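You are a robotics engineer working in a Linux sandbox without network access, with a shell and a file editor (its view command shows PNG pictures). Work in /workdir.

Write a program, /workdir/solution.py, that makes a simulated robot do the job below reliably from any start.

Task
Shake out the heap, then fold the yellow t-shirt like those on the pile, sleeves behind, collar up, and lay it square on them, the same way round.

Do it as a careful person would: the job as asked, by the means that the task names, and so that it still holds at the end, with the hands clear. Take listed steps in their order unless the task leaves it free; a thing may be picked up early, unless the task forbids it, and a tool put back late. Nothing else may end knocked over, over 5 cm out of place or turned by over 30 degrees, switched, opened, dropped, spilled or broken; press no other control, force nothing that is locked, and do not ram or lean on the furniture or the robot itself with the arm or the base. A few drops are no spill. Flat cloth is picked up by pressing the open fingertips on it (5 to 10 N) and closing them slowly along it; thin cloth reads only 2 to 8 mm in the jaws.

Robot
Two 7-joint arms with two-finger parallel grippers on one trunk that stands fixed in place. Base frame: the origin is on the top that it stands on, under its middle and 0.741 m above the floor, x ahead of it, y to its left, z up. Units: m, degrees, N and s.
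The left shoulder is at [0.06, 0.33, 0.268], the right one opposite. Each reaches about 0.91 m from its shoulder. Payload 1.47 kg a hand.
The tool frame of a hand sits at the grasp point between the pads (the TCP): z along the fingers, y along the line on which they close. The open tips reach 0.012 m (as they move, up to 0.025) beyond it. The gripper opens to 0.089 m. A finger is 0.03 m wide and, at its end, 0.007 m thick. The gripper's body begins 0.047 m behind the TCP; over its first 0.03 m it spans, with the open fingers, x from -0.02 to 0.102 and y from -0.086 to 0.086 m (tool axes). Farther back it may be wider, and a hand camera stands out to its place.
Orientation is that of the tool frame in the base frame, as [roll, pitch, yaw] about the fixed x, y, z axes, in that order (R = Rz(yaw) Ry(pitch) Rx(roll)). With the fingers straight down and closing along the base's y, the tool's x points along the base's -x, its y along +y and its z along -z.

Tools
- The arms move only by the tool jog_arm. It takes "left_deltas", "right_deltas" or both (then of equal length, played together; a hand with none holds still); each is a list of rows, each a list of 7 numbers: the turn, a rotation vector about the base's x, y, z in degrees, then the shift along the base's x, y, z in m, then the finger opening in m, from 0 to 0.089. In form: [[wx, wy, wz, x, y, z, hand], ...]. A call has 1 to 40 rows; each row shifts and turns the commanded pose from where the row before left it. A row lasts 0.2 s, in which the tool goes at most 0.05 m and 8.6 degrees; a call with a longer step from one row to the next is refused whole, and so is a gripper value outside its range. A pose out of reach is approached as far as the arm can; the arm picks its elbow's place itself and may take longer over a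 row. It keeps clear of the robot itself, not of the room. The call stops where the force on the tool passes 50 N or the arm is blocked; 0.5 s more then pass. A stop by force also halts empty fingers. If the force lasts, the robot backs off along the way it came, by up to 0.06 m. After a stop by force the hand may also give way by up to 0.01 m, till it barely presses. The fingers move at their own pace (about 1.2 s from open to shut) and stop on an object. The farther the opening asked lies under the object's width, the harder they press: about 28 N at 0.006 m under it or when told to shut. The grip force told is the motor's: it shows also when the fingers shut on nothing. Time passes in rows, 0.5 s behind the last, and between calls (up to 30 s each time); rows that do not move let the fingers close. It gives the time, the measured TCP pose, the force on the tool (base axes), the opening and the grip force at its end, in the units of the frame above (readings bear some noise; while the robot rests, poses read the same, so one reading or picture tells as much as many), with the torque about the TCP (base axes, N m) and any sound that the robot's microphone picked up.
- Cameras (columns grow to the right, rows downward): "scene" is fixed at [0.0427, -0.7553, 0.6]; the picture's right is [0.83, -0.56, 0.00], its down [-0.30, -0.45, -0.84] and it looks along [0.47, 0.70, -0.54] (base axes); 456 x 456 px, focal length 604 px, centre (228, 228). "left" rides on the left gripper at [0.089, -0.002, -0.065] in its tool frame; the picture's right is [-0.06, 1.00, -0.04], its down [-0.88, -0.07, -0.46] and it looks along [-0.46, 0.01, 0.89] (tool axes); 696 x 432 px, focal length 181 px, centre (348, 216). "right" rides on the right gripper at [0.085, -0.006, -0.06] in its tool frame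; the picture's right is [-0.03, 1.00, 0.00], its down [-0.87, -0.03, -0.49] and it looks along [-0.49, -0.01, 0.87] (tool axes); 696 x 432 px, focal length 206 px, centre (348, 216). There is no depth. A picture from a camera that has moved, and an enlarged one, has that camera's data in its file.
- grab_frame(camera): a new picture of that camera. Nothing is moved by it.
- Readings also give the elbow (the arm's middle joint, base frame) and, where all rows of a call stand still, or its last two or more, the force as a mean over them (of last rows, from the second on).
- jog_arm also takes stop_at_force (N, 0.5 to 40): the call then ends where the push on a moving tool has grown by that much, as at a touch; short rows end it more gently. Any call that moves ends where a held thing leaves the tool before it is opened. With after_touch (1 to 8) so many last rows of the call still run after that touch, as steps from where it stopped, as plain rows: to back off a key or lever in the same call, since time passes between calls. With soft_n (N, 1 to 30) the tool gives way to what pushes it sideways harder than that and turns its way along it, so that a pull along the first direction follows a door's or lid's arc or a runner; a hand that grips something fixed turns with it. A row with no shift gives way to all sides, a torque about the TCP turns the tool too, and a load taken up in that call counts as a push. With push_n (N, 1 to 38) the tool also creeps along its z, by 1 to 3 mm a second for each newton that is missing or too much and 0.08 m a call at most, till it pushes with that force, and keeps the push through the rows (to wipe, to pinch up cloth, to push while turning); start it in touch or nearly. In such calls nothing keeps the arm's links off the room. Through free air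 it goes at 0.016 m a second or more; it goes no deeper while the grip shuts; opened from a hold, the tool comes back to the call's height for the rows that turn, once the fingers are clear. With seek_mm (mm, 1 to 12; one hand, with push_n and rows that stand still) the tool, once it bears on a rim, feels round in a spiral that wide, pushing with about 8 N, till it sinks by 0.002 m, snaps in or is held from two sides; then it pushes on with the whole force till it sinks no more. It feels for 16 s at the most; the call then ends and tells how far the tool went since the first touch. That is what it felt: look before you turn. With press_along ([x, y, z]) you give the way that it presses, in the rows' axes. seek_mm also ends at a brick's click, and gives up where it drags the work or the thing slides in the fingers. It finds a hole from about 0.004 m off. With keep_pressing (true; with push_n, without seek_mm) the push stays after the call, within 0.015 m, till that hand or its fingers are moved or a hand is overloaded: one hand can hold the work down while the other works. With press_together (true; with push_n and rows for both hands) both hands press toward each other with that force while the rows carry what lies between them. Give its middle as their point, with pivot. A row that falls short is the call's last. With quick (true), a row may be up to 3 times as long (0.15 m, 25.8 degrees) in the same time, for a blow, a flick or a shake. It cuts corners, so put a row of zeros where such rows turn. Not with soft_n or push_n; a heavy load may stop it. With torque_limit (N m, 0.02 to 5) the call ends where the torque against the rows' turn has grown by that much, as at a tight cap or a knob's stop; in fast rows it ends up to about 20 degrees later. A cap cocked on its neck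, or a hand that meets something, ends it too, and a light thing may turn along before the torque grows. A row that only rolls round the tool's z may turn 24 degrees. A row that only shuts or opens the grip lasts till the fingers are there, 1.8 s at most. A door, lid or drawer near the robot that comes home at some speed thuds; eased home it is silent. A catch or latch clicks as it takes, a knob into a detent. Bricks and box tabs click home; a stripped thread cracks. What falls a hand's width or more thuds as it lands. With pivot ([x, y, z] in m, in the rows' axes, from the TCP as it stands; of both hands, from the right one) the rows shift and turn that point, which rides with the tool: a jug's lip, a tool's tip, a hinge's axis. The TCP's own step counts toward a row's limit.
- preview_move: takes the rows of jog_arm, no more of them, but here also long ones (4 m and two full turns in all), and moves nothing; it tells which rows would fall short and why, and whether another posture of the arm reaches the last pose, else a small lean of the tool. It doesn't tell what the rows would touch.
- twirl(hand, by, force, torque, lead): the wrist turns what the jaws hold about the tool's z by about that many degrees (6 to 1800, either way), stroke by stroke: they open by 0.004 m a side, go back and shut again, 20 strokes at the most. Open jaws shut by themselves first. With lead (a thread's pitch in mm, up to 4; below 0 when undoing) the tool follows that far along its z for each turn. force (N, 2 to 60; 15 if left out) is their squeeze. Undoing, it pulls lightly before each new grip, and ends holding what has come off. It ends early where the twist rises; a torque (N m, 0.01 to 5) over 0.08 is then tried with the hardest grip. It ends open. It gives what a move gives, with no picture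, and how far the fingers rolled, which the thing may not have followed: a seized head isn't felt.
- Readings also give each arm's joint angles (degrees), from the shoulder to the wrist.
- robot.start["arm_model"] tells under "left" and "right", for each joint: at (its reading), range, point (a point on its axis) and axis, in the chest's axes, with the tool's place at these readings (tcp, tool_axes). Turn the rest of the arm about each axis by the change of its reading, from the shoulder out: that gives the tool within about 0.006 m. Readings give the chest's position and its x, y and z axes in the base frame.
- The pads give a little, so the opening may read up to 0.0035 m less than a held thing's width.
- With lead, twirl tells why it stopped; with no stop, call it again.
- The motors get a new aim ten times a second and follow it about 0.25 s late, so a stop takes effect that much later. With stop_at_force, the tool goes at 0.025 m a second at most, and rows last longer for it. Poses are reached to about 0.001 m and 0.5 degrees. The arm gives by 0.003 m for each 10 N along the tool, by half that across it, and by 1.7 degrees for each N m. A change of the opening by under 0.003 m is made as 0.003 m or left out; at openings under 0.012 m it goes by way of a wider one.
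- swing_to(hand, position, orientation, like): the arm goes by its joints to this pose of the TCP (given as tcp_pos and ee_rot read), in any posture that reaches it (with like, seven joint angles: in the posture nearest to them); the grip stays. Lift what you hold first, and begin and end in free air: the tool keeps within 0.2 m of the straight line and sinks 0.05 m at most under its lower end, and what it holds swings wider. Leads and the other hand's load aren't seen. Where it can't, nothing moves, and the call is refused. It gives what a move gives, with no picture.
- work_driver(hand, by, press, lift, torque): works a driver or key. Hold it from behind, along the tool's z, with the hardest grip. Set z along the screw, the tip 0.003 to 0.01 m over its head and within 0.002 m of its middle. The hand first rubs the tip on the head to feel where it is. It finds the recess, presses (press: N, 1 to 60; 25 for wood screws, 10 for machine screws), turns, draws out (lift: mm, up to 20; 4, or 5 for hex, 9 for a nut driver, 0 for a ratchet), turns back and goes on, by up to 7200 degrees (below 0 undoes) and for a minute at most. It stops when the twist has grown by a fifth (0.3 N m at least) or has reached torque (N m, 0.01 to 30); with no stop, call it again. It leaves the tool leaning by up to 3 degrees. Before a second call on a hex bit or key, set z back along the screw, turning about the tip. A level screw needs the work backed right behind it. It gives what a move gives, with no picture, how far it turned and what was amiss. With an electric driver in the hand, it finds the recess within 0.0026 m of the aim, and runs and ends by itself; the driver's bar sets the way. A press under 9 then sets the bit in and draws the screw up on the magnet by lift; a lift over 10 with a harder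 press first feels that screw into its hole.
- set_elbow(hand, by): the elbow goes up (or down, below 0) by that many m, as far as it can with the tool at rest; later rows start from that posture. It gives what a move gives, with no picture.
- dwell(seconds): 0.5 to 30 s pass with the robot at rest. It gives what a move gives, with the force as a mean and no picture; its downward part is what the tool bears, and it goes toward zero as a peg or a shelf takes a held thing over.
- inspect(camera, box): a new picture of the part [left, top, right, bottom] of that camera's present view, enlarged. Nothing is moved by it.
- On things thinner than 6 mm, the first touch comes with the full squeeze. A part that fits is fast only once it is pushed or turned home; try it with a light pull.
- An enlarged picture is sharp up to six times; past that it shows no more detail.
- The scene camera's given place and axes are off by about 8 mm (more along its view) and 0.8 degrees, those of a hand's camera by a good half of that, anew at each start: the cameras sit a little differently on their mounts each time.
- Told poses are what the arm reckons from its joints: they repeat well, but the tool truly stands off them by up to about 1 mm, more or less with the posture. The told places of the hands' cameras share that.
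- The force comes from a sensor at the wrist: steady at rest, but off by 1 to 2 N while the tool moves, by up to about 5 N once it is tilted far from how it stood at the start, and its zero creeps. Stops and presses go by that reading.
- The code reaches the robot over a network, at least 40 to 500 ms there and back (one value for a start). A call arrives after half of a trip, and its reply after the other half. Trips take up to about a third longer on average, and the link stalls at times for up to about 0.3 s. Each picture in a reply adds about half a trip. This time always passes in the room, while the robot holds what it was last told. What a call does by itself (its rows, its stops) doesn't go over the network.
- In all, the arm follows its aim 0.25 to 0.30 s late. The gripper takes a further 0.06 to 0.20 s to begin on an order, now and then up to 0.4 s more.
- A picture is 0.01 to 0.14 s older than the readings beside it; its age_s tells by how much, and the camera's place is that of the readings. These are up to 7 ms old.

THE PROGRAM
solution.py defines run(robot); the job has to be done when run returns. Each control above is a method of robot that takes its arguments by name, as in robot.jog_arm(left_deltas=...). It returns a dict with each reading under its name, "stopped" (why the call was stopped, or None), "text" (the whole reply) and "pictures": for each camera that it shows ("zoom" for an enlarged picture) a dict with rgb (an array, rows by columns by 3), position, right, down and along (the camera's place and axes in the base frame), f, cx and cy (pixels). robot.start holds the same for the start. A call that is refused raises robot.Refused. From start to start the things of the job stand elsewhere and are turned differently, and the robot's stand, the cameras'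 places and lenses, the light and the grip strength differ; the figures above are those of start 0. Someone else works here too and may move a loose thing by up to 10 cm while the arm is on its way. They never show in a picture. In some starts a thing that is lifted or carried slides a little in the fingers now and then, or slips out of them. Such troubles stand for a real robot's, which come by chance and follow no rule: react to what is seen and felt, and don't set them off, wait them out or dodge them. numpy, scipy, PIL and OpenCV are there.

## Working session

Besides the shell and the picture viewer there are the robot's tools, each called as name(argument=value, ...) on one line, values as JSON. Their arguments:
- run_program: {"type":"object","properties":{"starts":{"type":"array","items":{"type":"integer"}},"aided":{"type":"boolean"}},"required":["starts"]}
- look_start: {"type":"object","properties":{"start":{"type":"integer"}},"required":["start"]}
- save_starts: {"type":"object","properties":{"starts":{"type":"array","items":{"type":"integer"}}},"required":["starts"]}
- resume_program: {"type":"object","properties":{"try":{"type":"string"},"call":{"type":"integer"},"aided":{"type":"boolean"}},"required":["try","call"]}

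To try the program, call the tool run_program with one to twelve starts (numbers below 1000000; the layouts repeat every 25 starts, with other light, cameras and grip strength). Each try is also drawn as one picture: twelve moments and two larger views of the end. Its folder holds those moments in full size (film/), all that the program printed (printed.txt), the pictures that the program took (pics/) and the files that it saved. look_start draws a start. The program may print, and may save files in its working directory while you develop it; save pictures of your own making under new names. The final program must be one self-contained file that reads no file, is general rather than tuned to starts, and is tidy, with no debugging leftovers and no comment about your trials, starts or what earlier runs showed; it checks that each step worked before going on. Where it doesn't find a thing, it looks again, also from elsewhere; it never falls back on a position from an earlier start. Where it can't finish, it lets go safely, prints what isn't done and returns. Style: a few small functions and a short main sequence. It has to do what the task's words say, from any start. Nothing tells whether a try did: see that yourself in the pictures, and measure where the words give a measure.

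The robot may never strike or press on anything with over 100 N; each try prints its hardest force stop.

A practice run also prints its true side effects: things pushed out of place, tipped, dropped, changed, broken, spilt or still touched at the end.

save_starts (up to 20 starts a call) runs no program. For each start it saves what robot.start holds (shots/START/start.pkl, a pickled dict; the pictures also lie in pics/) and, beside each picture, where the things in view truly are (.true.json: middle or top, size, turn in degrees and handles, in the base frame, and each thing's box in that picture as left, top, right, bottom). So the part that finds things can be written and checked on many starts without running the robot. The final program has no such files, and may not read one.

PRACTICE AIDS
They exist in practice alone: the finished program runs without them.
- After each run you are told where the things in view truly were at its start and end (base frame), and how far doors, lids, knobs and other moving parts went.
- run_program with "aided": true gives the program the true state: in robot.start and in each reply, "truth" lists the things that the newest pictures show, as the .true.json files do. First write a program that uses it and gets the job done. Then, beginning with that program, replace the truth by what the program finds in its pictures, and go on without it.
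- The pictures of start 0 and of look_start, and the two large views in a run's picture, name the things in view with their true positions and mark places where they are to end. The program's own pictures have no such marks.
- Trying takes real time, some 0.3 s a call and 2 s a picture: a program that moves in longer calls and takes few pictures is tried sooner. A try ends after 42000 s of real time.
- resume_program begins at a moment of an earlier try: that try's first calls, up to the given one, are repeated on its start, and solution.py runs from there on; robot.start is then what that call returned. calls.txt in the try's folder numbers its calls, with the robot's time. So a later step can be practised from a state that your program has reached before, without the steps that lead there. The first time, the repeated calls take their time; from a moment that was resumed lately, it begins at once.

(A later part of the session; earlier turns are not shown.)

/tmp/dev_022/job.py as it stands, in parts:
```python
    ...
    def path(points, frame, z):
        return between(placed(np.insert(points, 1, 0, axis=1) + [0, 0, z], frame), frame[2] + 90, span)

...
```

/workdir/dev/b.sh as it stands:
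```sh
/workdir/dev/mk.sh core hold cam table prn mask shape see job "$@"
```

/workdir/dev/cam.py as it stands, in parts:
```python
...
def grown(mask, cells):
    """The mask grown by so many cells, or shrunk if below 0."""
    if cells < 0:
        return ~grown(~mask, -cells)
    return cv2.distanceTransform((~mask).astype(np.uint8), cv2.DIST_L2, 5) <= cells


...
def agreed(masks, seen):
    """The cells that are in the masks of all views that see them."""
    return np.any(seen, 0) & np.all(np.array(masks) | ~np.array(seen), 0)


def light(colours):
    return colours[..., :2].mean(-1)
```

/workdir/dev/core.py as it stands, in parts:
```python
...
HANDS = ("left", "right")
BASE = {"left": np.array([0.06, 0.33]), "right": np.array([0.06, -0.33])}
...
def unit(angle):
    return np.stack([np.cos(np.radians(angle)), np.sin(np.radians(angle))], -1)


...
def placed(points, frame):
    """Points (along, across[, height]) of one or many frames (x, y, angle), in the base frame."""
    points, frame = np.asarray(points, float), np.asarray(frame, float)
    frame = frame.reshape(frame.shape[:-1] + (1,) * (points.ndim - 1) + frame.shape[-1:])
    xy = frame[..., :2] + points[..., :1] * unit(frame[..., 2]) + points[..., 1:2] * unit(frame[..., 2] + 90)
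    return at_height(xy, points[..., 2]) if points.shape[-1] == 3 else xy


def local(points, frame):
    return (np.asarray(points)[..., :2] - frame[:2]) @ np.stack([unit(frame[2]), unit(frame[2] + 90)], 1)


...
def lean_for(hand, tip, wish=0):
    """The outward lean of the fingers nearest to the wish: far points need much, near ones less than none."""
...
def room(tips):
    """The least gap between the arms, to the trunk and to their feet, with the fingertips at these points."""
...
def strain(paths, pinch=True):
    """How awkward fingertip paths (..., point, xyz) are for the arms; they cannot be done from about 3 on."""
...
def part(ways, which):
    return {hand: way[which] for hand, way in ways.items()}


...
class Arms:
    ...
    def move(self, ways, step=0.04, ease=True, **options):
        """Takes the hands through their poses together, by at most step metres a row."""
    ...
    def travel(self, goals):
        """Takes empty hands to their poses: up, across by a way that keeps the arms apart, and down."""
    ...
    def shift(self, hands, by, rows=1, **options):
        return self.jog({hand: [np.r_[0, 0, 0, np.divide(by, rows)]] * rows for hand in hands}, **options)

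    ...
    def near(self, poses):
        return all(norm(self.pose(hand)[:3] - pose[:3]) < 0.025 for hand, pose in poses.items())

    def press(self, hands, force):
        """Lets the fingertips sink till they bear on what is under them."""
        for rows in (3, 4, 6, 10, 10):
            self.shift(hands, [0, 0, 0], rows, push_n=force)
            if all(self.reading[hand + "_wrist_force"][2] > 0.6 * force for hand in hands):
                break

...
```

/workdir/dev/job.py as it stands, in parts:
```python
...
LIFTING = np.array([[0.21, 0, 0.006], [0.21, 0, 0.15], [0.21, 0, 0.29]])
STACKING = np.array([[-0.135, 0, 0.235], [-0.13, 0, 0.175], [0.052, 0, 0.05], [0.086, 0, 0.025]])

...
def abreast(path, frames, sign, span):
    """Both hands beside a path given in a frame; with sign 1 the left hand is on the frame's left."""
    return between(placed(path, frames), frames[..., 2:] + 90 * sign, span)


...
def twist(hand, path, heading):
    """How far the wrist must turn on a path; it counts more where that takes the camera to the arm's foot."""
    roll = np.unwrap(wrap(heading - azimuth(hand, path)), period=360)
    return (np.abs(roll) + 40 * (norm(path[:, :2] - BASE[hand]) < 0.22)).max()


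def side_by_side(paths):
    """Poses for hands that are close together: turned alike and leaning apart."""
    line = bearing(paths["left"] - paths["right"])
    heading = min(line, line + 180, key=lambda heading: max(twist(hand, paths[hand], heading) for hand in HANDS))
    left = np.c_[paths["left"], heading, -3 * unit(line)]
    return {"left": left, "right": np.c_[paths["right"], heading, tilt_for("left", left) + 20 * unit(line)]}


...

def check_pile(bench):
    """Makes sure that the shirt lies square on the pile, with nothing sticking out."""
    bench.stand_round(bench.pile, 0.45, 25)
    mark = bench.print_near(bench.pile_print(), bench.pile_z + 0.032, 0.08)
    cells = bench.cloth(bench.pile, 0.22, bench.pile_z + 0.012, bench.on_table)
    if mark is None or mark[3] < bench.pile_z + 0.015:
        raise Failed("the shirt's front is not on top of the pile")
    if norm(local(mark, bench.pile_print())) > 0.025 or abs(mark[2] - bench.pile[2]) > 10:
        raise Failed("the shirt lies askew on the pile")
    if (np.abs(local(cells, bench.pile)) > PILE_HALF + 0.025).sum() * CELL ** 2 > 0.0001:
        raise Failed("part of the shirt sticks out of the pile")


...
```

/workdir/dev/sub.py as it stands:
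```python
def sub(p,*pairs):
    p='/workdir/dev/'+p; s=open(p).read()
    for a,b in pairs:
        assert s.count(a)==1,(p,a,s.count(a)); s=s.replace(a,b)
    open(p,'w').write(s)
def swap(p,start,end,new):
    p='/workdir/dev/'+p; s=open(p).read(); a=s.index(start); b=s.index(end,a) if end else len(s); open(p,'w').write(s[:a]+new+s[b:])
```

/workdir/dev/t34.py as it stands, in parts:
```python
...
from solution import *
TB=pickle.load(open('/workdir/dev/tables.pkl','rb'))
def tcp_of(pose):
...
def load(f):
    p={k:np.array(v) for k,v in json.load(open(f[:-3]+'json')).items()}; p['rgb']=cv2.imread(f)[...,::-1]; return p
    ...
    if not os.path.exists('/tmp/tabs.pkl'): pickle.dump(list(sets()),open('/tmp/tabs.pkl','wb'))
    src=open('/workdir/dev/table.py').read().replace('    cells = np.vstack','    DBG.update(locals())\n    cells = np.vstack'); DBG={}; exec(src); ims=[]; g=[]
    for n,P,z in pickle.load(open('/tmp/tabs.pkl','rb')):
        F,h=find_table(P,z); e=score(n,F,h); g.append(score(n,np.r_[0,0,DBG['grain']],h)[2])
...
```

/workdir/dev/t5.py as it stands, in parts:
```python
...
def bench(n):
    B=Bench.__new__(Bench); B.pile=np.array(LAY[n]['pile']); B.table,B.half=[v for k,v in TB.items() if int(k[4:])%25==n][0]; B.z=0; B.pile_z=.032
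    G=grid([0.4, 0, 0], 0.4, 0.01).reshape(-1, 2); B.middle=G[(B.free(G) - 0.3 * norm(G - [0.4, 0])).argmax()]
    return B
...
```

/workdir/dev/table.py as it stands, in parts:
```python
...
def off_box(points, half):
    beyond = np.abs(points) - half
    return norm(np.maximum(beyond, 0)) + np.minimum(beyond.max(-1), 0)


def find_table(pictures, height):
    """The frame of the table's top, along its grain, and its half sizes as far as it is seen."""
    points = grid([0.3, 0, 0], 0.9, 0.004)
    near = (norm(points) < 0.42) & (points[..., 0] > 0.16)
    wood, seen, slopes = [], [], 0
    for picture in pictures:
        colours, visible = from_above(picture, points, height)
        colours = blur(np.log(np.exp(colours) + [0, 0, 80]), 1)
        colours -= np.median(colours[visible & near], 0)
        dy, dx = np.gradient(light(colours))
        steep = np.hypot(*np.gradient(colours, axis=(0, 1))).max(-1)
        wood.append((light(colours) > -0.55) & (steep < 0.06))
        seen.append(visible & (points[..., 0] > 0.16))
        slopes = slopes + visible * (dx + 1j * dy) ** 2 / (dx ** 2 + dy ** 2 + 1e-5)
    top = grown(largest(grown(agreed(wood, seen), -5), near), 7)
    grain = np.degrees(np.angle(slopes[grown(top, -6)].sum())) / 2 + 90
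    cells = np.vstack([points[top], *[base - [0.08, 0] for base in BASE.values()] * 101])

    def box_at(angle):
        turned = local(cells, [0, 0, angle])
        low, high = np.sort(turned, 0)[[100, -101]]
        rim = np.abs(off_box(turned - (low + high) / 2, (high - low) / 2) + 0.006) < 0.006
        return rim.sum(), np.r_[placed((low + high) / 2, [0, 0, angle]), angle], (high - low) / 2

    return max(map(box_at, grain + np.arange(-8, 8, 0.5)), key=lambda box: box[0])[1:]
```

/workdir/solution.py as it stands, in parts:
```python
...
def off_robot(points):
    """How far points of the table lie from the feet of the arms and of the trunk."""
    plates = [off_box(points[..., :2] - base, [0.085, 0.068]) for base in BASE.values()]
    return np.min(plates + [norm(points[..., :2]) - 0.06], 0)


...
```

```bash
cd /workdir; sed -i 's/if max(-e\[0\],e\[1\])>.012:/if e[0]<-.012 or e[1]>.03:/' dev/t34.py; python3 dev/t34.py; python3 -c "
import pickle,numpy as np
for k,v in sorted(pickle.load(open('dev/tables.pkl','rb')).items()): print(k,np.round(v[0],2),np.round(v[1],3),end=' | ')"
```

```text
729 -0.008 0.035 -0.4 grain -0.9 | 732 -0.206 -0.016 10.0 grain 2.5 | 704 -0.007 0.032 -0.2 grain 0.8 | 538 -0.073 0.028 5.7 grain 11.7 | 204 -0.003 0.039 0.2 grain 3.2 | 204 -0.002 0.039 0.2 grain 3.2 | 300 -0.015 0.017 0.9 grain 4.9 | 91 grain errors [-4.6 -2.8 -2.6 -2.2  5.5  7.   7.1 11.7]
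011_200 [ 1.800e-01 -8.000e-02  1.291e+02] [0.45  0.365] | 011_210 [ 2.1000e-01 -5.0000e-02  1.2865e+02] [0.531 0.392] | 011_211 [ 2.5000e-01 -6.0000e-02  1.3848e+02] [0.459 0.393] | 011_212 [ 2.3000e-01 -8.0000e-02  1.3498e+02] [0.465 0.387] | 011_213 [2.2000e-01 1.0000e-02 1.2895e+02] [0.402 0.395] | 011_215 [ 2.8000e-01 -8.0000e-02  1.4137e+02] [0.495 0.396] | 011_217 [ 2.400e-01 -9.000e-02  1.353e+02] [0.475 0.387] | 011_218 [  0.16  -0.15 132.03] [0.477 0.394] | 011_219 [ 2.4000e-01 -2.0000e-02  1.3302e+02] [0.505 0.397] | 011_221 [ 2.6000e-01 -1.1000e-01  1.3735e+02] [0.505 0.395] | 011_222 [ 0.35  0.11 86.21] [0.652 0.384] | 011_223 [ 2.5000e-01 -8.0000e-02  1.3513e+02] [0.498 0.396] | 012_201 [  0.21  -0.   130.43] [0.502 0.39 ] | 012_202 [ 0.3   0.21 84.18] [0.639 0.33 ] | 012_203 [ 2.3000e-01 -5.0000e-02  1.3987e+02] [0.433 0.39 ] | 012_204 [ 1.6000e-01 -1.1000e-01  1.3279e+02] [0.447 0.385] | 012_205 [ 1.800e-01 -1.000e-01  1.334e+02] [0.447 0.393] | 012_206 [ 0.31  0.1  91.1 ] [0.633 0.339] | 012_207 [ 2.7000e-01 -8.0000e-02  1.3652e+02] [0.49  0.391] | 012_208 [  0.23  -0.14 132.92] [0.518 0.389] | 012_209 [ 2.5000e-01 -2.0000e-02  1.2936e+02] [0.585 0.4  ] | 012_216 [ 1.700e-01 -7.000e-02  1.367e+02] [0.417 0.391] | 012_220 [ 0.34  0.25 91.74] [0.627 0.376] | 012_224 [ 2.4000e-01 -4.0000e-02  1.4097e+02] [0.435 0.39 ] | 022_200 [ 1.800e-01 -9.000e-02  1.298e+02] [0.451 0.376] | 022_203 [ 2.2000e-01 -6.0000e-02  1.3992e+02] [0.434 0.397] | 022_204 [ 1.600e-01 -1.200e-01  1.331e+02] [0.448 0.387] | 022_217 [ 2.4000e-01 -9.0000e-02  1.3526e+02] [0.475 0.387] | 022_218 [  0.17  -0.17 131.72] [0.494 0.4  ] | 022_219 [ 2.4000e-01 -2.0000e-02  1.3287e+02] [0.509 0.398] | 023_225 [ 1.8000e-01 -9.0000e-02  1.2984e+02] [0.45  0.377] | 023_228 [ 2.3000e-01 -5.0000e-02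  1.3926e+02] [0.438 0.395] | 023_244 [ 2.3000e-01 -2.0000e-02  1.3281e+02] [0.495 0.395] | 023_250 [ 1.8000e-01 -9.0000e-02  1.2893e+02] [0.462 0.38 ] | 023_267 [ 2.4000e-01 -8.0000e-02  1.3514e+02] [0.476 0.384] | 023_269 [ 2.3000e-01 -1.0000e-02  1.3247e+02] [0.5 0.4] | 027_300 [ 1.8000e-01 -8.0000e-02  1.2974e+02] [0.454 0.381] | 027_328 [ 2.3000e-01 -4.0000e-02  1.3905e+02] [0.431 0.391] | 027_366 [ 1.8000e-01 -7.0000e-02  1.3653e+02] [0.418 0.389] | 027_394 [ 2.3000e-01 -1.0000e-02  1.3263e+02] [0.505 0.402] | 027_402 [ 0.31  0.21 83.85] [0.641 0.336] | 027_431 [ 0.31  0.11 91.63] [0.645 0.34 ] | 
```

View /tmp/a.png

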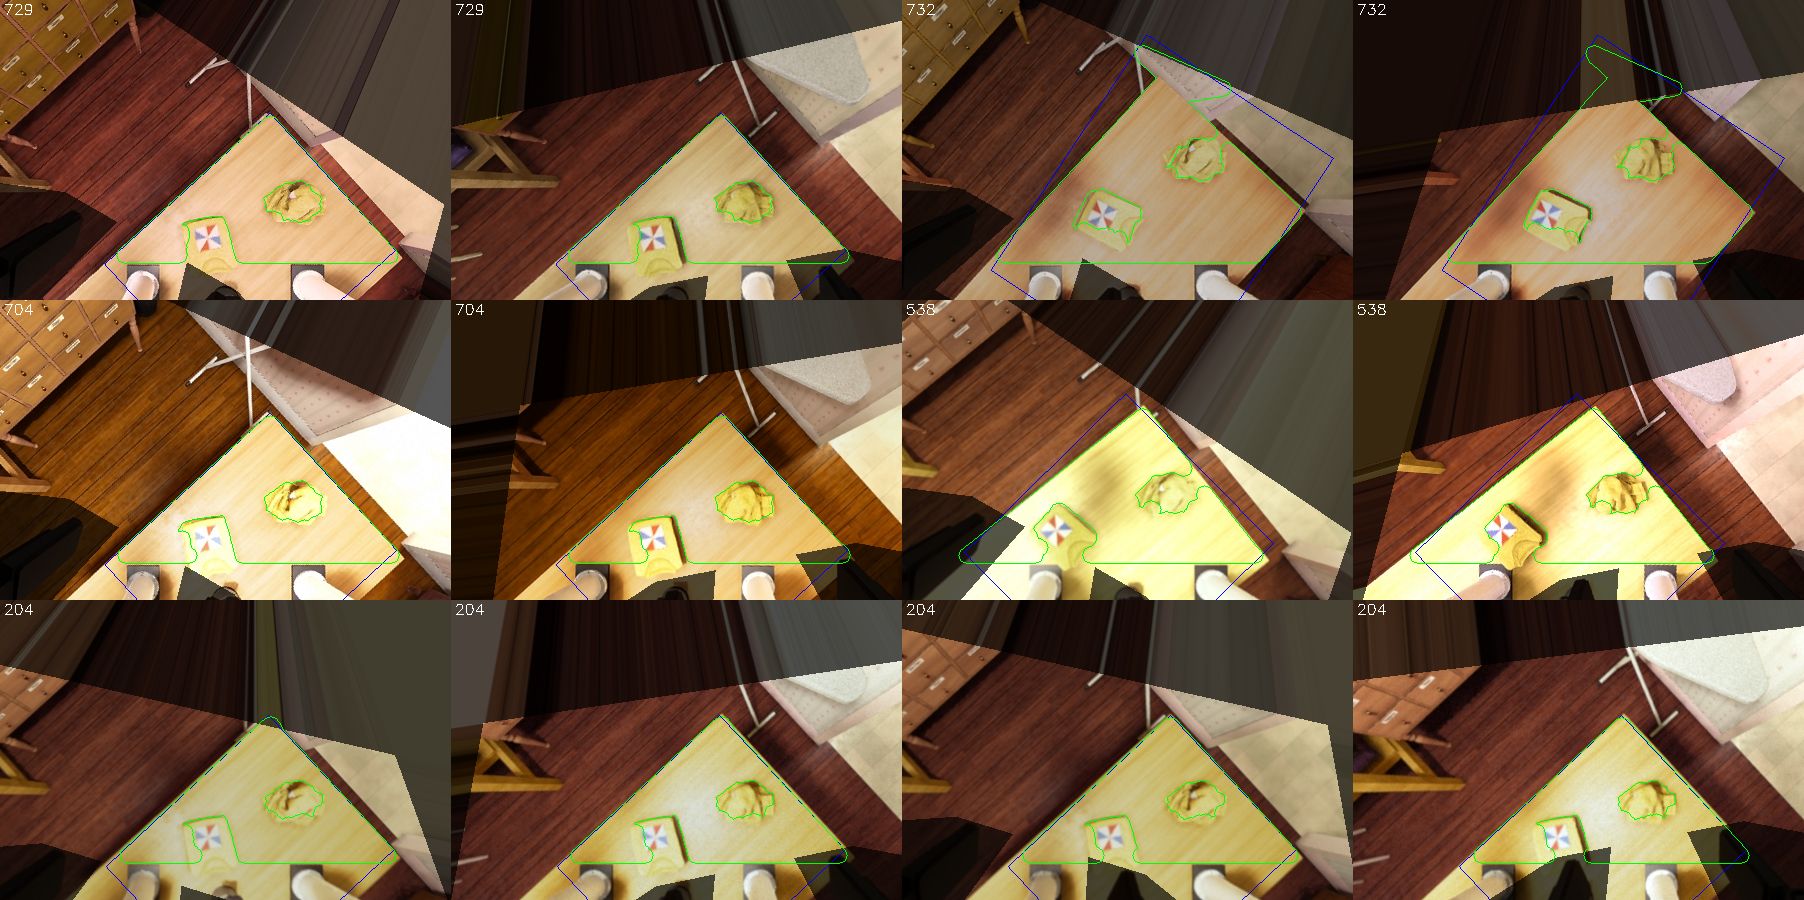

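```bash
cd /workdir; cat > /tmp/e.py <<'E'
import sys; sys.path.insert(0,'/workdir/dev')
from sub import *
sub('table.py',
("wood, seen, slopes = [], [], 0","wood, slopes = points[..., 0] > 0.16, 0"),
("""        wood.append((light(colours) > -0.55) & (steep < 0.06))
        seen.append(visible & (points[..., 0] > 0.16))
""","""        wood &= visible & (light(colours) > -0.55) & (steep < 0.06)
"""),
("agreed(wood, seen)","wood"),("np.arange(-8, 8, 0.5)","np.arange(-20, 20, 0.5)"))
E
python3 /tmp/e.py; python3 dev/t34.py
```

```text
729 -0.010 0.088 -0.9 grain -0.9 | 741 -0.015 0.076 1.4 grain -0.1 | 705 -0.012 0.056 1.3 grain 1.8 | 704 -0.009 0.105 -0.7 grain 0.8 | 600 -0.008 0.044 0.4 grain 4.9 | 591 -0.011 0.076 1.2 grain -1.3 | 575 -0.011 0.055 0.8 grain 4.3 | 558 -0.012 0.013 0.8 grain 0.8 | 550 -0.010 0.051 0.7 grain 3.7 | 541 -0.008 0.034 0.7 grain -1.8 | 200 -0.005 0.052 0.3 grain 3.3 | 219 -0.012 0.036 0.7 grain 3.2 | 203 -0.013 0.015 -1.3 grain 2.7 | 204 -0.004 0.094 -0.8 grain 3.2 | 205 -0.004 0.040 0.7 grain 3.2 | 208 -0.000 0.047 -0.1 grain 2.4 | 220 0.002 0.039 -1.6 grain 0.4 | 200 -0.004 0.051 -0.0 grain 3.5 | 204 -0.001 0.108 -0.1 grain 3.4 | 217 -0.003 0.031 -0.6 grain -0.1 | 225 -0.011 0.054 0.6 grain 3.6 | 250 -0.005 0.052 0.2 grain 3.2 | 267 -0.006 0.035 0.6 grain 3.6 | 300 -0.020 0.058 1.6 grain 5.1 | 366 -0.008 0.069 -0.8 grain -0.3 | 91 grain errors [-6.6 -3.  -2.9 -2.5  5.8  7.1  7.3 11.7]
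```

```bash
cd /workdir; cat > /tmp/e.py <<'E'
import sys; sys.path.insert(0,'/workdir/dev')
from sub import *
sub('table.py',
("wood, slopes = points[..., 0] > 0.16, 0","wood, seen, slopes = [], [], 0"),
("""        wood &= visible & (light(colours) > -0.55) & (steep < 0.06)
""","""        wood.append((light(colours) > -0.55) & (steep < 0.06))
        seen.append(visible & (points[..., 0] > 0.16))
"""),
("grown(wood, -5)","grown(agreed(wood, seen), -5)"),
("""    cells = np.vstack([points[top], *[base - [0.08, 0] for base in BASE.values()] * 101])
""","""    cells = points[top]
"""),
("""        turned = local(cells, [0, 0, angle])
        low, high = np.sort(turned, 0)[[100, -101]]
        rim = np.abs(off_box(turned - (low + high) / 2, (high - low) / 2) + 0.006) < 0.006
        return rim.sum(), np.r_[placed((low + high) / 2, [0, 0, angle]), angle], (high - low) / 2
""","""        ahead, behind = np.reshape([table_side(cells, angle + turn) for turn in range(0, 360, 90)], (2, 2))
        frame, half = np.r_[placed((ahead - behind) / 2, [0, 0, angle]), angle], (ahead + behind) / 2
        return (np.abs(off_box(local(cells, frame), half) + 0.006) < 0.006).sum(), frame, half - 0.003
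"""),
('''def find_table(''','''def table_side(cells, direction):
    """How far the table reaches in a direction: to a long straight edge, or else as far as it is seen."""
    reach = np.sort(cells @ unit(direction))
    lines = np.arange(reach[len(reach) // 2], reach[-1] + 0.01, 0.001)
    straight = np.searchsorted(reach, lines[:, None] + [-0.012, 0, 0.012]) @ [-1, 2, -1]
    feet = [(base - [0.08, 0]) @ unit(direction) for base in BASE.values()]
    return max(lines[straight.argmax()] if straight.max() > 200 else reach[-100], *feet)


def find_table('''))
sub('t34.py',("'    cells = np.vstack','    DBG.update(locals())\\n    cells = np.vstack'","'    cells = points','    DBG.update(locals())\\n    cells = points'"))
E
python3 /tmp/e.py; python3 dev/t34.py
```

```text
729 -0.007 0.038 -0.4 grain -0.9 | 718 -0.009 0.034 3.0 grain -0.0 | 720 -0.011 0.058 -2.2 grain 1.3 | 709 -0.019 0.068 5.6 grain 2.1 | 704 -0.015 0.028 2.3 grain 0.8 | 596 -0.001 0.036 -2.3 grain 1.2 | 211 -0.011 0.053 -3.5 grain 4.0 | 204 -0.000 0.043 -0.3 grain 3.2 | 203 -0.012 0.055 -4.8 grain 3.7 | 204 -0.011 0.036 2.2 grain 3.2 | 244 -0.008 0.042 2.0 grain 4.0 | 300 -0.030 0.070 5.9 grain 4.9 | 91 grain errors [-4.6 -2.8 -2.6 -2.2  5.5  7.   7.1 11.7]
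```

```bash
cd /workdir; cat > /tmp/e.py <<'E'
import sys; sys.path.insert(0,'/workdir/dev')
from sub import *
sub('table.py',
("""        ahead, behind = np.reshape([table_side(cells, angle + turn) for turn in range(0, 360, 90)], (2, 2))
        frame, half = np.r_[placed((ahead - behind) / 2, [0, 0, angle]), angle], (ahead + behind) / 2
        return (np.abs(off_box(local(cells, frame), half) + 0.006) < 0.006).sum(), frame, half - 0.003
""","""        reach, straight = zip(*[table_side(cells, angle + turn) for turn in range(0, 360, 90)])
        ahead, behind = np.reshape(reach, (2, 2))
        return sum(straight), np.r_[placed((ahead - behind) / 2, [0, 0, angle]), angle], (ahead + behind) / 2
"""),
('''    """How far the table reaches in a direction: to a long straight edge, or else as far as it is seen."""
    reach = np.sort(cells @ unit(direction))
    lines = np.arange(reach[len(reach) // 2], reach[-1] + 0.01, 0.001)
    straight = np.searchsorted(reach, lines[:, None] + [-0.012, 0, 0.012]) @ [-1, 2, -1]
    feet = [(base - [0.08, 0]) @ unit(direction) for base in BASE.values()]
    return max(lines[straight.argmax()] if straight.max() > 200 else reach[-100], *feet)
''','''    """How far the table is known to reach in a direction, and how much of a straight edge it shows there."""
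    reach = np.sort(cells @ unit(direction))
    feet = max((base - [0.08, 0]) @ unit(direction) for base in BASE.values())
    lines = np.arange(feet, 1.2, 0.001)
    straight = np.searchsorted(reach, lines[:, None] + [-0.012, 0, 0.012]) @ [-1, 2, -1]
    return lines[straight.argmax()] - 0.003 if straight.max() > 200 else max(reach[-100], feet), straight.max()
'''))
E
python3 /tmp/e.py; python3 dev/t34.py
```

```text
729 -0.009 0.037 -0.9 grain -0.9 | 704 -0.007 0.031 -0.2 grain 0.8 | 204 -0.000 0.040 -0.3 grain 3.2 | 204 -0.000 0.040 -0.3 grain 3.2 | 300 -0.013 0.016 0.9 grain 4.9 | 91 grain errors [-4.6 -2.8 -2.6 -2.2  5.5  7.   7.1 11.7]
```

```bash
cd /workdir; cat > /tmp/e.py <<'E'
import sys; sys.path.insert(0,'/workdir/dev')
from sub import *
sub('core.py',
('''    def press(self, hands, force):
        """Lets the fingertips sink till they bear on what is under them."""
        for rows in (3, 4, 6, 10, 10):
            self.shift(hands, [0, 0, 0], rows, push_n=force)
            if all(self.reading[hand + "_wrist_force"][2] > 0.6 * force for hand in hands):
''','''    def press(self, poses, force):
        """Lets the fingertips sink from these poses till they bear on what is under them."""
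        for rows in (3, 4, 6, 10, 10):
            self.shift(poses, [0, 0, 0], rows, push_n=force)
            if min(self.reading[hand + "_wrist_force"][2] for hand in poses) > 0.6 * force or not self.near(poses):
'''))
sub('job.py',
('''def check_pile(bench):''','''def tuck_in(arms, bench):
    """Pats the shoulders in from both sides, if there is room for the hands."""
    paths = abreast(TUCKING + [0, 0, bench.pile_z], bench.pile, -1, [0.28, 0.28, 0.17])
    if strain(paths) < 3:
        ways = side_by_side(paths)
        arms.travel(part(ways, 0))
        if arms.move(part(ways, 0)):
            arms.move(part(ways, np.s_[1:]), ease=False, stop_at_force=6)
            arms.move(part(ways, 0))


def check_pile(bench):'''),
('''STACKING = ''','''TUCKING = np.array([[0.06, 0, 0.075], [0.06, 0, 0.013], [0.06, 0, 0.013]])
STACKING = '''),
('''            check_pile(bench)
''','''            tuck_in(arms, bench)
            check_pile(bench)
'''))
E
python3 /tmp/e.py; dev/b.sh; cat > /tmp/t.py <<'E'
import sys; sys.path.insert(0,'/workdir')
from solution import *
import glob,pickle
done={}
for d in sorted(glob.glob('/workdir/runs/*/d.pkl'))[::-1]:
    n=d[:-6].split('start')[-1]
    if not n.isdigit() or int(n)%25 in done: continue
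    D=pickle.load(open(d,'rb')).get('bench')
    if not D or 'pile' not in D: continue
    done[int(n)%25]=D['pile'],D['pile_z']
pickle.dump(done,open('/workdir/dev/piles.pkl','wb'))
for k,(p,z) in sorted(done.items()):
    paths = abreast(TUCKING + [0, 0, z], p, -1, [0.28, 0.28, 0.17]); w=side_by_side(paths)
    print(k,np.round(p,2),'strain %.1f room %.3f'%(strain(paths),room(paths).min()),[np.round(lean_for(h,paths[h])[1:]) for h in HANDS],[round(twist(h,paths[h],w[h][:,3])) for h in HANDS],'feet %.3f'%min(off_robot(paths[h]).min() for h in HANDS))
E
python3 /tmp/t.py; cat dev/k.py
```

```text
0 [2.1000e-01 1.5000e-01 2.0286e+02] strain 5.1 room -0.003 [array([-24., -12.]), array([0., 0.])] [48, 138] feet 0.007
1 [2.9000e-01 1.3000e-01 1.9808e+02] strain 0.0 room 0.060 [array([-10.,  -0.]), array([0., 0.])] [79, 133] feet 0.047
2 [3.9000e-01 1.9000e-01 2.0541e+02] strain 0.0 room 0.060 [array([0., 0.]), array([0., 0.])] [94, 118] feet 0.126
3 [2.300e-01 2.000e-01 2.018e+02] strain 16.3 room -0.029 [array([-29., -19.]), array([0., 0.])] [89, 140] feet -0.027
4 [2.2000e-01 7.0000e-02 1.9202e+02] strain 0.0 room 0.060 [array([-11.,   0.]), array([0., 0.])] [55, 147] feet 0.067
5 [2.5000e-01 1.1000e-01 2.4976e+02] strain 0.0 room 0.049 [array([0., 0.]), array([0., 0.])] [60, 75] feet 0.084
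6 [4.4000e-01 1.1000e-01 1.5405e+02] strain 0.0 room 0.060 [array([0., 0.]), array([0., 0.])] [82, 12] feet 0.264
7 [3.2000e-01 7.0000e-02 2.4347e+02] strain 0.0 room 0.047 [array([0., 0.]), array([0., 0.])] [39, 71] feet 0.129
8 [2.8000e-01 6.0000e-02 2.0159e+02] strain 0.0 room 0.060 [array([-0.,  0.]), array([0., 0.])] [53, 125] feet 0.098
9 [3.5000e-01 1.9000e-01 2.1242e+02] strain 0.0 room 0.060 [array([-5.,  0.]), array([0., 0.])] [79, 113] feet 0.080
10 [2.8000e-01 1.2000e-01 2.0754e+02] strain 0.0 room 0.060 [array([-10.,   0.]), array([0., 0.])] [53, 122] feet 0.048
11 [2.3000e-01 2.0000e-01 2.2839e+02] strain 6.8 room -0.008 [array([-26., -15.]), array([0., 0.])] [71, 108] feet 0.010
12 [2.6000e-01 1.6000e-01 2.3974e+02] strain 0.0 room 0.060 [array([-9.,  0.]), array([0., 0.])] [83, 89] feet 0.085
13 [  0.26   0.25 226.29] strain 18.3 room -0.032 [array([-30., -18.]), array([0., 0.])] [59, 110] feet -0.032
15 [2.9000e-01 1.8000e-01 2.0363e+02] strain 0.3 room 0.038 [array([-15.,  -5.]), array([0., 0.])] [83, 129] feet 0.032
16 [1.7000e-01 1.8000e-01 2.3328e+02] strain 0.4 room 0.034 [array([-16., -10.]), array([0., 0.])] [112, 108] feet 0.049
17 [3.1000e-01 1.3000e-01 2.2037e+02] strain 0.0 room 0.060 [array([-5.,  0.]), array([0., 0.])] [42, 103] feet 0.071
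18 [2.3000e-01 9.0000e-02 2.2251e+02] strain 0.0 room 0.060 [array([-5.,  0.]), array([0., 0.])] [73, 108] feet 0.108
19 [3.100e-01 1.800e-01 2.159e+02] strain 0.1 room 0.046 [array([-14.,  -2.]), array([0., 0.])] [64, 113] feet 0.032
20 [4.8000e-01 1.6000e-01 1.7583e+02] strain 0.0 room 0.060 [array([0., 0.]), array([0., 0.])] [98, 40] feet 0.285
21 [2.6000e-01 8.0000e-02 2.2982e+02] strain 0.0 room 0.060 [array([0., 0.]), array([0., 0.])] [75, 94] feet 0.109
22 [5.0000e-01 1.4000e-01 1.5337e+02] strain 0.0 room 0.053 [array([0., 0.]), array([0., 0.])] [75, 15] feet 0.318
23 [3.4000e-01 1.0000e-01 2.3054e+02] strain 0.0 room 0.060 [array([0., 0.]), array([0., 0.])] [16, 86] feet 0.132
# k.py glob... : flat sleeve span, fold results, end extents
import sys,glob,re,pickle; sys.path.insert(0,'/workdir')
import os; os.chdir('/tmp')
from solution import *
for g in sys.argv[1:]:
  for d in sorted(glob.glob('/workdir/runs/'+g+'*')):
    last=None; looks=[]; F=[]; W=[]
    for l in open(d+'/log.txt'):
        if re.match(r'## c\d\d',l): last=l[3:6]
        if l.startswith('## centred'): F.append(np.array(eval(l[11:l.index(']')+1])))
        if F and l.startswith('## pinch') and last not in looks: looks.append(last); W.append(eval(l[l.index('['):l.index(']')+1]))
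        if len(looks)==3: break
    if len(looks)<3: continue
    C=[pickle.load(open(f'{d}/{c}.pkl','rb'))[4].astype(float) for c in looks]
    q=local(C[0],F[0]); st=[.05,.21,.35]
    e0,e1,e2=[side_edges(c,F[0],st) for c in C]
    drawn=np.mean(side_edges(C[1],F[0],BODY)[0]-side_edges(C[0],F[0],BODY)[0])
    P=open(d+'/printed.txt').read(); m=re.search(r'end t.*\) \[(.*?)\] \[(.*?)\]',P); t=re.search(r' corners (\S+) own_corners (\S+)',P)
    w=-1 if not m else float(m[2].split()[1])-float(m[1].split()[1])
    tw=(np.ptp(np.array(eval(t[1]))[:,1]),abs(np.diff(np.array(eval(t[2]))[:2,1]))[0]) if t else ''
    mm=lambda x:np.round(1000*np.array(x)).astype(int)
    print(d[-12:].replace('_start',' '),'span',mm(np.ptp(q[:,1])),'area',mm(len(q)*CELL**2),'w',mm(e0[0,1]-e0[1,1]),'drawn',mm(drawn),'w1',mm(e1[0]-e1[1])[:2],'strip',mm(e2[0]-e2[1]),'pinch',mm(10*np.array(W[2])),'end',mm(w),*tw)
```

```bash
cd /workdir; grep -n "^CREASE\|^MIDDLE_SPAN\|wider\|drawn" dev/job_052.py; python3 dev/k.py 052 054; cat dev/res.py; cat runs/055*/printed.txt | tail -8
```

```text
9:CREASE = np.array([[0.022, 0.087, 0.155], [0.403, 0.079, 0.185]])   # its ends, and how high they are raised
10:MIDDLE_SPAN = 0.134
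17:    """The path on which a hanging sheet of this length is drawn down flat."""
290:    drawn = np.mean(side_edges(folded, hem, BODY)[0] - side_edges(cells, hem, BODY)[0])
291:    hem = np.r_[placed([0, drawn], hem), hem[2]]
052 701 span 426 area 140 w 318 drawn -19 w1 [231 236] strip [167 166 166] pinch [73 76] end 198
052 704 span 438 area 143 w 324 drawn -19 w1 [244 240] strip [177 173 162] pinch [71 68] end 201
052 709 span 379 area 135 w 315 drawn -16 w1 [232 240] strip [167 165 163] pinch [69 69] end 187
052 711 span 392 area 135 w 314 drawn -22 w1 [225 224] strip [166 168 161] pinch [80 69] end 192
052 712 span 390 area 137 w 314 drawn -22 w1 [235 232] strip [172 165 163] pinch [68 61] end 189
052 715 span 457 area 142 w 319 drawn -13 w1 [254 254] strip [188 180 170] pinch [81 72] end 216
052 717 span 430 area 136 w 316 drawn -18 w1 [233 235] strip [169 175 161] pinch [80 68] end 198
052 718 span 385 area 138 w 320 drawn -20 w1 [225 239] strip [174 174 164] pinch [73 52] end 212
052 719 span 435 area 137 w 315 drawn -14 w1 [245 256] strip [186 180 167] pinch [77 77] end 216
052 720 span 364 area 133 w 316 drawn -13 w1 [238 241] strip [181 172 167] pinch [78 67] end 204
052 722 span 402 area 138 w 318 drawn -18 w1 [245 245] strip [196 182 174] pinch [84 72] end 204
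054 705 span 409 area 132 w 316 drawn -23 w1 [227 223] strip [166 161 158] pinch [72 68] end 195 174 104
054 712 span 375 area 136 w 315 drawn -23 w1 [229 225] strip [172 165 160] pinch [72 65] end 194 175 100
054 715 span 476 area 144 w 322 drawn -20 w1 [245 245] strip [180 160 164] pinch [81 75] end 211 196 92
054 718 span 407 area 136 w 320 drawn -21 w1 [228 236] strip [171 165 159] pinch [73 68] end 210 201 96
054 719 span 416 area 138 w 316 drawn -15 w1 [236 248] strip [163 173 158] pinch [67 67] end 194 176 84
054 727 span 376 area 136 w 317 drawn -18 w1 [235 235] strip [165 165 159] pinch [77 48] end 194 177 88
054 729 span 378 area 134 w 313 drawn -25 w1 [223 226] strip [167 161 158] pinch [72 61] end 208 189 110
054 732 span 402 area 135 w 316 drawn -15 w1 [251 233] strip [189 156 158] pinch [77 77] end 188 181 104
054 734 span 406 area 135 w 314 drawn -18 w1 [232 243] strip [163 167 156] pinch [68 65] end 200 207 95
054 741 span 408 area 134 w 315 drawn -17 w1 [224 231] strip [170 165 160] pinch [70 51] end 203 176 54
054 745 span 414 area 138 w 313 drawn -17 w1 [231 238] strip [174 161 154] pinch [81 70] end 193 159 81
054 747 span 422 area 142 w 323 drawn -24 w1 [234 241] strip [162 165 160] pinch [79 67] end 200 182 88
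def resumed(robot, run, idx):
    arms = Arms(robot); B = Bench.__new__(Bench)
    vars(B).update(pickle.load(open(f"/workdir/runs/{run}/d.pkl", "rb"))["bench"]); B.arms = arms
    return arms, B, pickle.load(open(f"/workdir/runs/{run}/c{idx:02d}.pkl", "rb"))[4].astype(float)
def truth(B):
    T = B.arms.robot.grab_frame(camera="right").get("truth")
    if not T: return
    T = T["things"] if isinstance(T, dict) else T
    s = [t for t in T if "yellow" in t["name"]][0]
    print("true", *[(k, np.round(local(np.array(s[k]), B.pile), 3).tolist()) for k in ("centre", "corners", "own_corners", "neck")], s["top_z"])
def snap(arms, name):
    ims = [arms.robot.inspect(camera=h, box=[148, 110, 548, 360])["pictures"]["zoom"]["rgb"] for h in HANDS]
    cv2.imwrite(name + ".png", np.hstack(ims)[..., ::-1])
import json
def params():
    q = json.load(open("/workdir/dev/queue.json")); json.dump(q[1:], open("/workdir/dev/queue.json", "w")); print(q[0]); return q[0]
SHOTS = []
def scene(arms, point, radius=0.19):
    p = arms.robot.grab_frame(camera="scene")["pictures"]["scene"] if not SHOTS else scene.p
    scene.p = p
    c = project(p, point); r = min(radius * p["f"] / norm(np.subtract(point, p["position"])), 227); c = np.clip(c, r, 455 - r)
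    SHOTS.append(arms.robot.inspect(camera="scene", box=[int(v) for v in (*(c - r), *(c + r))])["pictures"]["zoom"]["rgb"])
    cv2.imwrite("side.png", np.hstack([cv2.resize(s, (380, 380)) for s in SHOTS])[..., ::-1])
LOW = []
def side_views(B):
    tip = placed([-0.02, 0.27], B.pile); to = bearing(B.pile[:2] - tip)
    poses = {"right": np.r_[tip, 0.16, to + 180, 30 * unit(to)]}
    B.arms.travel(poses); B.arms.move({h: p - [0, 0, .1, 0, 0, 0] for h, p in poses.items()})
    p = B.arms.robot.grab_frame(camera="right")["pictures"]["right"]; c = project(p, at_height(B.pile, 0.05))
    LOW.append(B.arms.robot.inspect(camera="right", box=[int(v) for v in (*(c - [100, 62]), *(c + [100, 62]))])["pictures"]["zoom"]["rgb"][::-1, ::-1, ::-1])
    cv2.imwrite("low.png", np.hstack(LOW))
def extents(B):
    """true extents of the yellow shirt in the pile frame, from truth boxes seen along each edge's vertical plane"""
    A, out, ims = B.arms, [], []
    for hand, cam, head, axis, sign in (("right", (-0.13, 0.1), 180, 1, 1), ("left", (-0.13, -0.1), 180, 1, -1), ("right", (-0.115, 0.13), 90, 0, -1), ("right", (0.11, 0.13), 90, 0, 1)):
        poses = dict(SURVEYS[1]); h = B.pile[2] + head
        poses[hand] = np.r_[placed(cam, B.pile) - 0.087 * unit(h), 0.25, h, 0, 0]
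        if room({k: p[:3] for k, p in poses.items()}) < 0.03: out.append(np.nan); continue
        A.opening.update(dict.fromkeys(HANDS, OPEN)); A.travel(poses)
        r = A.robot.grab_frame(camera=hand); p = remounted(r["pictures"][hand], B.errors[HANDS.index(hand)])
        T = r.get("truth")
        z = remounted(A.robot.inspect(camera=hand, box=box_round(p, B.pile, 0.16))["pictures"]["zoom"], B.errors[HANDS.index(hand)]); z["tcp"] = A.tcp(hand)
        im = np.clip(np.exp(from_above(z, grid(B.pile, .15, .001), B.pile_z + .02)[0]) - 12, 0, 255).astype(np.uint8)[..., ::-1].copy()
        for k in ((95, 110), (115, 130))[1 - axis]:
            if axis: im[150 + sign * k, ::4] = (255, 0, 0)
            else: im[::4, 150 + sign * k] = (255, 0, 0)
        ims.append(np.rot90(im[::-1]))
        if not T: continue
        T = T["things"] if isinstance(T, dict) else T
        b = [t for t in T if "yellow" in t["name"]][0]["box"]; b = b[hand] if isinstance(b, dict) else b
        row = project(p, at_height(placed([0.06 * axis, 0], B.pile), B.pile_z + 0.015))[1]
        out.append(sign * max(sign * local(on_level(p, np.array([[b[0], row], [b[2], row]]), B.pile_z + 0.015), B.pile)[:, axis]))
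        note("cam", local(p["position"], B.pile), b)
    cv2.imwrite("edges.png", np.hstack(ims)); print("ext", np.round(out, 3))
def truth2(B):
    T = B.arms.robot.grab_frame(camera="right").get("truth")
    if not T: return
    T = T["things"] if isinstance(T, dict) else T
    s = [t for t in T if "yellow" in t["name"]][0]
    print("mm", *[k + " " + str(np.round(1000 * local(np.array(s[k]), B.pile)).astype(int).tolist()).replace(" ", "") for k in ("centre", "corners", "own_corners", "neck")], "top", round(s["top_z"] - B.pile_z, 3))
def top_view(B):
    A = B.arms; h = azimuth("right", B.pile); poses = dict(SURVEYS[1]); poses["left"] = np.r_[0.25, 0.58, 0.45, 50, 0, 0]
    poses["right"] = np.r_[placed([0.04, 0], B.pile) - 0.06 * unit(h), 0.42, h, 15 * unit(h)]
    B.stand(poses); p = B.close_ups(B.pile, 0.16)[1]; keep("top", (p, B.pile, B.pile_z))
sh [-90  97] hem [ 60 -55] neck -22 top 40 z 19.2 | 
sh [-81 102] hem [ 60 -53] neck -22 top 40 z 19.2 | sh [-90  96] hem [ 60 -54] neck -22 top 40 z 19.2 | 
sh [-70  91] hem [ 51 -42] neck -21 top 44 z 20.2 | sh [-80  90] hem [ 53 -46] neck -22 top 41 z 19.2 | 
sh [-56  78] hem [ 38 -29] neck -23 top 50 z 21.2 | sh [-75  89] hem [ 45 -41] neck -26 top 43 z 20.2 | 
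sh [-70  83] hem [ 15 -29] neck 5 top 45 z 23.4 | 
sh [-70  82] hem [ 14 -29] neck 4 top 45 z 23.4 | sh [-70  83] hem [ 14 -29] neck 4 top 45 z 23.4 | 
sh [-65  64] hem [ 14 -28] neck 4 top 47 z 23.4 | sh [-68  82] hem [ 14 -29] neck 4 top 45 z 23.4 | 
sh [-52  54] hem [  7 -20] neck -1 top 53 z 24.4 | sh [-61  80] hem [ 12 -22] neck 5 top 49 z 23.4 | 
```

```bash
cd /workdir; for d in runs/054*; do echo ${d: -3} $(grep -h "^mm" $d/printed.txt | sed 's/own_corners.*neck/neck/') $(grep -h "^end t" $d/printed.txt | cut -c1-100); done; cat dev/dbg.py dev/dbg2.py
```

```text
705 mm centre [-8,-4] corners [[110,-76],[88,94],[-100,80],[-108,-80]] neck [107,-12] top 0.042 end t=214 ([0.012, -0.007], -3.2, 0.036) [-0.123 -0.103] [0.114 0.092]
712 mm centre [-7,-1] corners [[108,-72],[88,95],[-105,77],[-109,-80]] neck [106,-2] top 0.039 end t=249 ([0.007, -0.009], 1.1, 0.033) [-0.12 -0.092] [0.121 0.102]
715 mm centre [-16,-4] corners [[81,97],[-108,82],[-109,-99],[88,-97]] neck [90,5] top 0.046 end t=239 ([-0.0, 0.005], 0.2, 0.036) [-0.123 -0.105] [0.099 0.106]
718 mm centre [-8,-4] corners [[87,-109],[86,92],[-106,82],[-109,-85]] neck [93,-15] top 0.045 end t=197 ([0.002, -0.009], -3.9, 0.032) [-0.117 -0.113] [0.107 0.097]
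719 mm centre [-15,-1] corners [[91,85],[-113,73],[-107,-91],[91,-85]] neck [89,-10] top 0.058 end t=205 ([-0.003, -0.003], -3.7, 0.041) [-0.128 -0.1 ] [0.106 0.094]
727 mm centre [-5,-3] corners [[97,-82],[95,94],[-100,80],[-98,-83]] neck [107,-2] top 0.04 end t=197 ([0.007, -0.002], -0.4, 0.032) [-0.116 -0.096] [0.116 0.098]
729 mm centre [-8,-1] corners [[85,106],[-103,77],[-101,-83],[111,-72]] neck [102,-24] top 0.041 end t=215 ([0.004, -0.012], -4.4, 0.034) [-0.121 -0.103] [0.113 0.105]
732 mm centre [-10,2] corners [[94,-90],[93,91],[-107,77],[-103,-77]] neck [99,4] top 0.046 end t=463 ([0.007, 0.003], -0.6, 0.038) [-0.125 -0.093] [0.115 0.095]
734 mm centre [-5,-5] corners [[94,91],[-99,85],[-111,-79],[84,-116]] neck [106,6] top 0.038 end t=224 ([0.006, 0.003], -0.2, 0.031) [-0.116 -0.109] [0.116 0.091]
741 mm centre [-5,-1] corners [[104,-77],[86,97],[-105,76],[-102,-79]] neck [106,-10] top 0.047 end t=240 ([0.01, -0.005], -1.0, 0.039) [-0.117 -0.1 ] [0.117 0.103]
745 mm centre [-12,-6] corners [[100,75],[-101,74],[-111,-84],[103,-82]] neck [99,-8] top 0.044 end t=246 ([0.007, -0.005], 0.0, 0.036) [-0.119 -0.1 ] [0.114 0.093]
747 mm centre [-13,0] corners [[89,97],[-109,74],[-110,-80],[94,-85]] neck [96,10] top 0.043 end t=238 ([0.001, 0.004], 2.1, 0.034) [-0.119 -0.099] [0.113 0.101]


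import os, pickle, time
START = int(os.getcwd().split("start")[-1].split("_")[0]) if "start" in os.getcwd() else -1
DATA = {}
def log(*a):
    with open("log.txt", "a") as f: print(*a, file=f)
_jog = Arms.jog
def jog(self, rows, **o):
    t = time.time()
    ok = _jog(self, rows, **o)
    r = self.reading
    log("jog", len(next(iter(rows.values()))), o, "%.0fs t=%.1f" % (time.time() - t, r["t"]), *[(h[0], np.round(self.pose(h), 3).tolist(), r[h + "_wrist_force"], r[h + "_width"], [int(j) for j in r[h + "_joint angles"]]) for h in rows])
    if not ok:
        m = "STOP t=%.1f %s %s" % (r["t"], r["stopped"], [l[:160] for l in r["text"].split("\n") if "reach" in l])
        log(m)
        if r['stopped'] or len(next(iter(rows.values()))) != 6: print(m)
    return ok
Arms.jog = jog
def keep(name, value):
    DATA[name] = value
    pickle.dump(DATA, open("d.pkl", "wb"))
def note(*a):
    a = [np.round(x, 3).tolist() if isinstance(x, (np.ndarray, np.floating, float)) else x for x in a]
    log("##", *a)
COUNT = [0]
_find_cloth = find_cloth
def find_cloth(pictures, points, height, region):
    t = time.process_time(); c = _find_cloth(pictures, points, height, region)
    name = "c%02d" % COUNT[0]; COUNT[0] += 1
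    pickle.dump((pictures, points[[0, 0, -1], [0, -1, 0]], height, region.astype(np.float16), c.astype(np.float32)), open(name + ".pkl", "wb"))
    F = np.r_[points[0, 0], bearing(points[0, -1] - points[0, 0])]
    m = np.zeros(region.shape, bool); ij = np.round(local(c, F) / CELL).astype(int); m[ij[:, 1], ij[:, 0]] = True
    ims = []
    for p in pictures:
        col, seen = from_above(p, points, height)
        im = np.clip(np.exp(col) - 12, 0, 255).astype(np.uint8)[..., ::-1].copy(); im[~(seen & (region > 0.003))] //= 2; im[grown(m, 1) & ~m] = (255, 0, 0); ims.append(im[::-1])
    cv2.imwrite("v_" + name + ".png", np.hstack(ims)); note(name, len(c) * CELL ** 2, time.process_time() - t)
    return c
def traced(name, show, owner=None):
    f = getattr(owner, name) if owner else globals()[name]
    def g(*a, **k):
        r = f(*a, **k); note(name, *show(r, *a)); return r
    if owner: setattr(owner, name, g)
    else: globals()[name] = g
traced("find_print", lambda r, *a: r)
traced("find_hem", lambda r, c: [r] + ([] if r is None else [side_edges(c, r, [.05, .12, .2]), np.array([edge(c, r, [.2, s], 0, .03)[0] for s in (.075, -.075)])]))
traced("best_place", lambda r, B, o, sign, span, aft: (aft.__name__, r, sign, "room", room(abreast(laying(o[:, 0].max()), r, sign, span))))
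traced("mount_errors", lambda r, v: (len(v), *r))
traced("centred", lambda r, c, *a: (r, side_edges(c, r, [.04, .12, .21, .3, .37])))
traced("print_near", lambda r, B, *a: [r, getattr(B, "pile_z", 0)], Bench)
for _n in ("open_out", "lay_by_hem", "lay_by_shoulders", "fetch", "fold_side", "lay_on_pile"):
    def _g(*a, _f=globals()[_n], **k): note("step", _f.__name__, k); return _f(*a, **k)
    globals()[_n] = _g
traced("stretch", lambda r, *a: [r])
traced("pinch", lambda r, A, poses, o: [o, [A.reading[h + "_width"] for h in poses], np.array([A.pose(h)[2] for h in poses])], Arms)
traced("shirt", lambda r, B, *a: [B.pile, B.z, B.pile_z, keep("bench", {k: v for k, v in vars(B).items() if k not in ("arms",)})], Bench)
_check_pile = check_pile
def check_pile(B):
    got = {}
    pn, cl = B.print_near, B.cloth
    B.print_near = lambda *a: got.setdefault("mark", pn(*a))
    B.cloth = lambda *a: got.setdefault("cells", cl(*a))
    try:
        _check_pile(B)
    finally:
        del B.print_near, B.cloth
        wanted, mark = np.r_[placed(PRINT_ON_PILE, B.pile), B.pile[2]], got["mark"]
        q = local(got["cells"], B.pile)
        print("end t=%.0f" % B.arms.reading["t"], None if mark is None else (np.round(local(mark, wanted), 3).tolist(), float(round(mark[2] - wanted[2], 1)), float(round(mark[3] - B.pile_z, 3))), np.round(q.min(0), 3), np.round(q.max(0), 3))
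        keep("end", (B.close_ups(B.pile, 0.17), B.pile, B.pile_z))
_put_down = put_down
def put_down(arms, bench):
    import sys
    e = sys.exc_info()[1]
    if e is not None:
        print("FAILED t=%.0f" % arms.reading["t"], e); note("FAILED", str(e))
    return _put_down(arms, bench)
LIMIT = 400
_shirt = Bench.shirt
def shirt(self):
    r = _shirt(self)
    if self.arms.reading["t"] > LIMIT: raise Over
    return r
Bench.shirt = shirt
_run = run
def run(robot):
    try: _run(robot)
    except Over: print("OVER")
```

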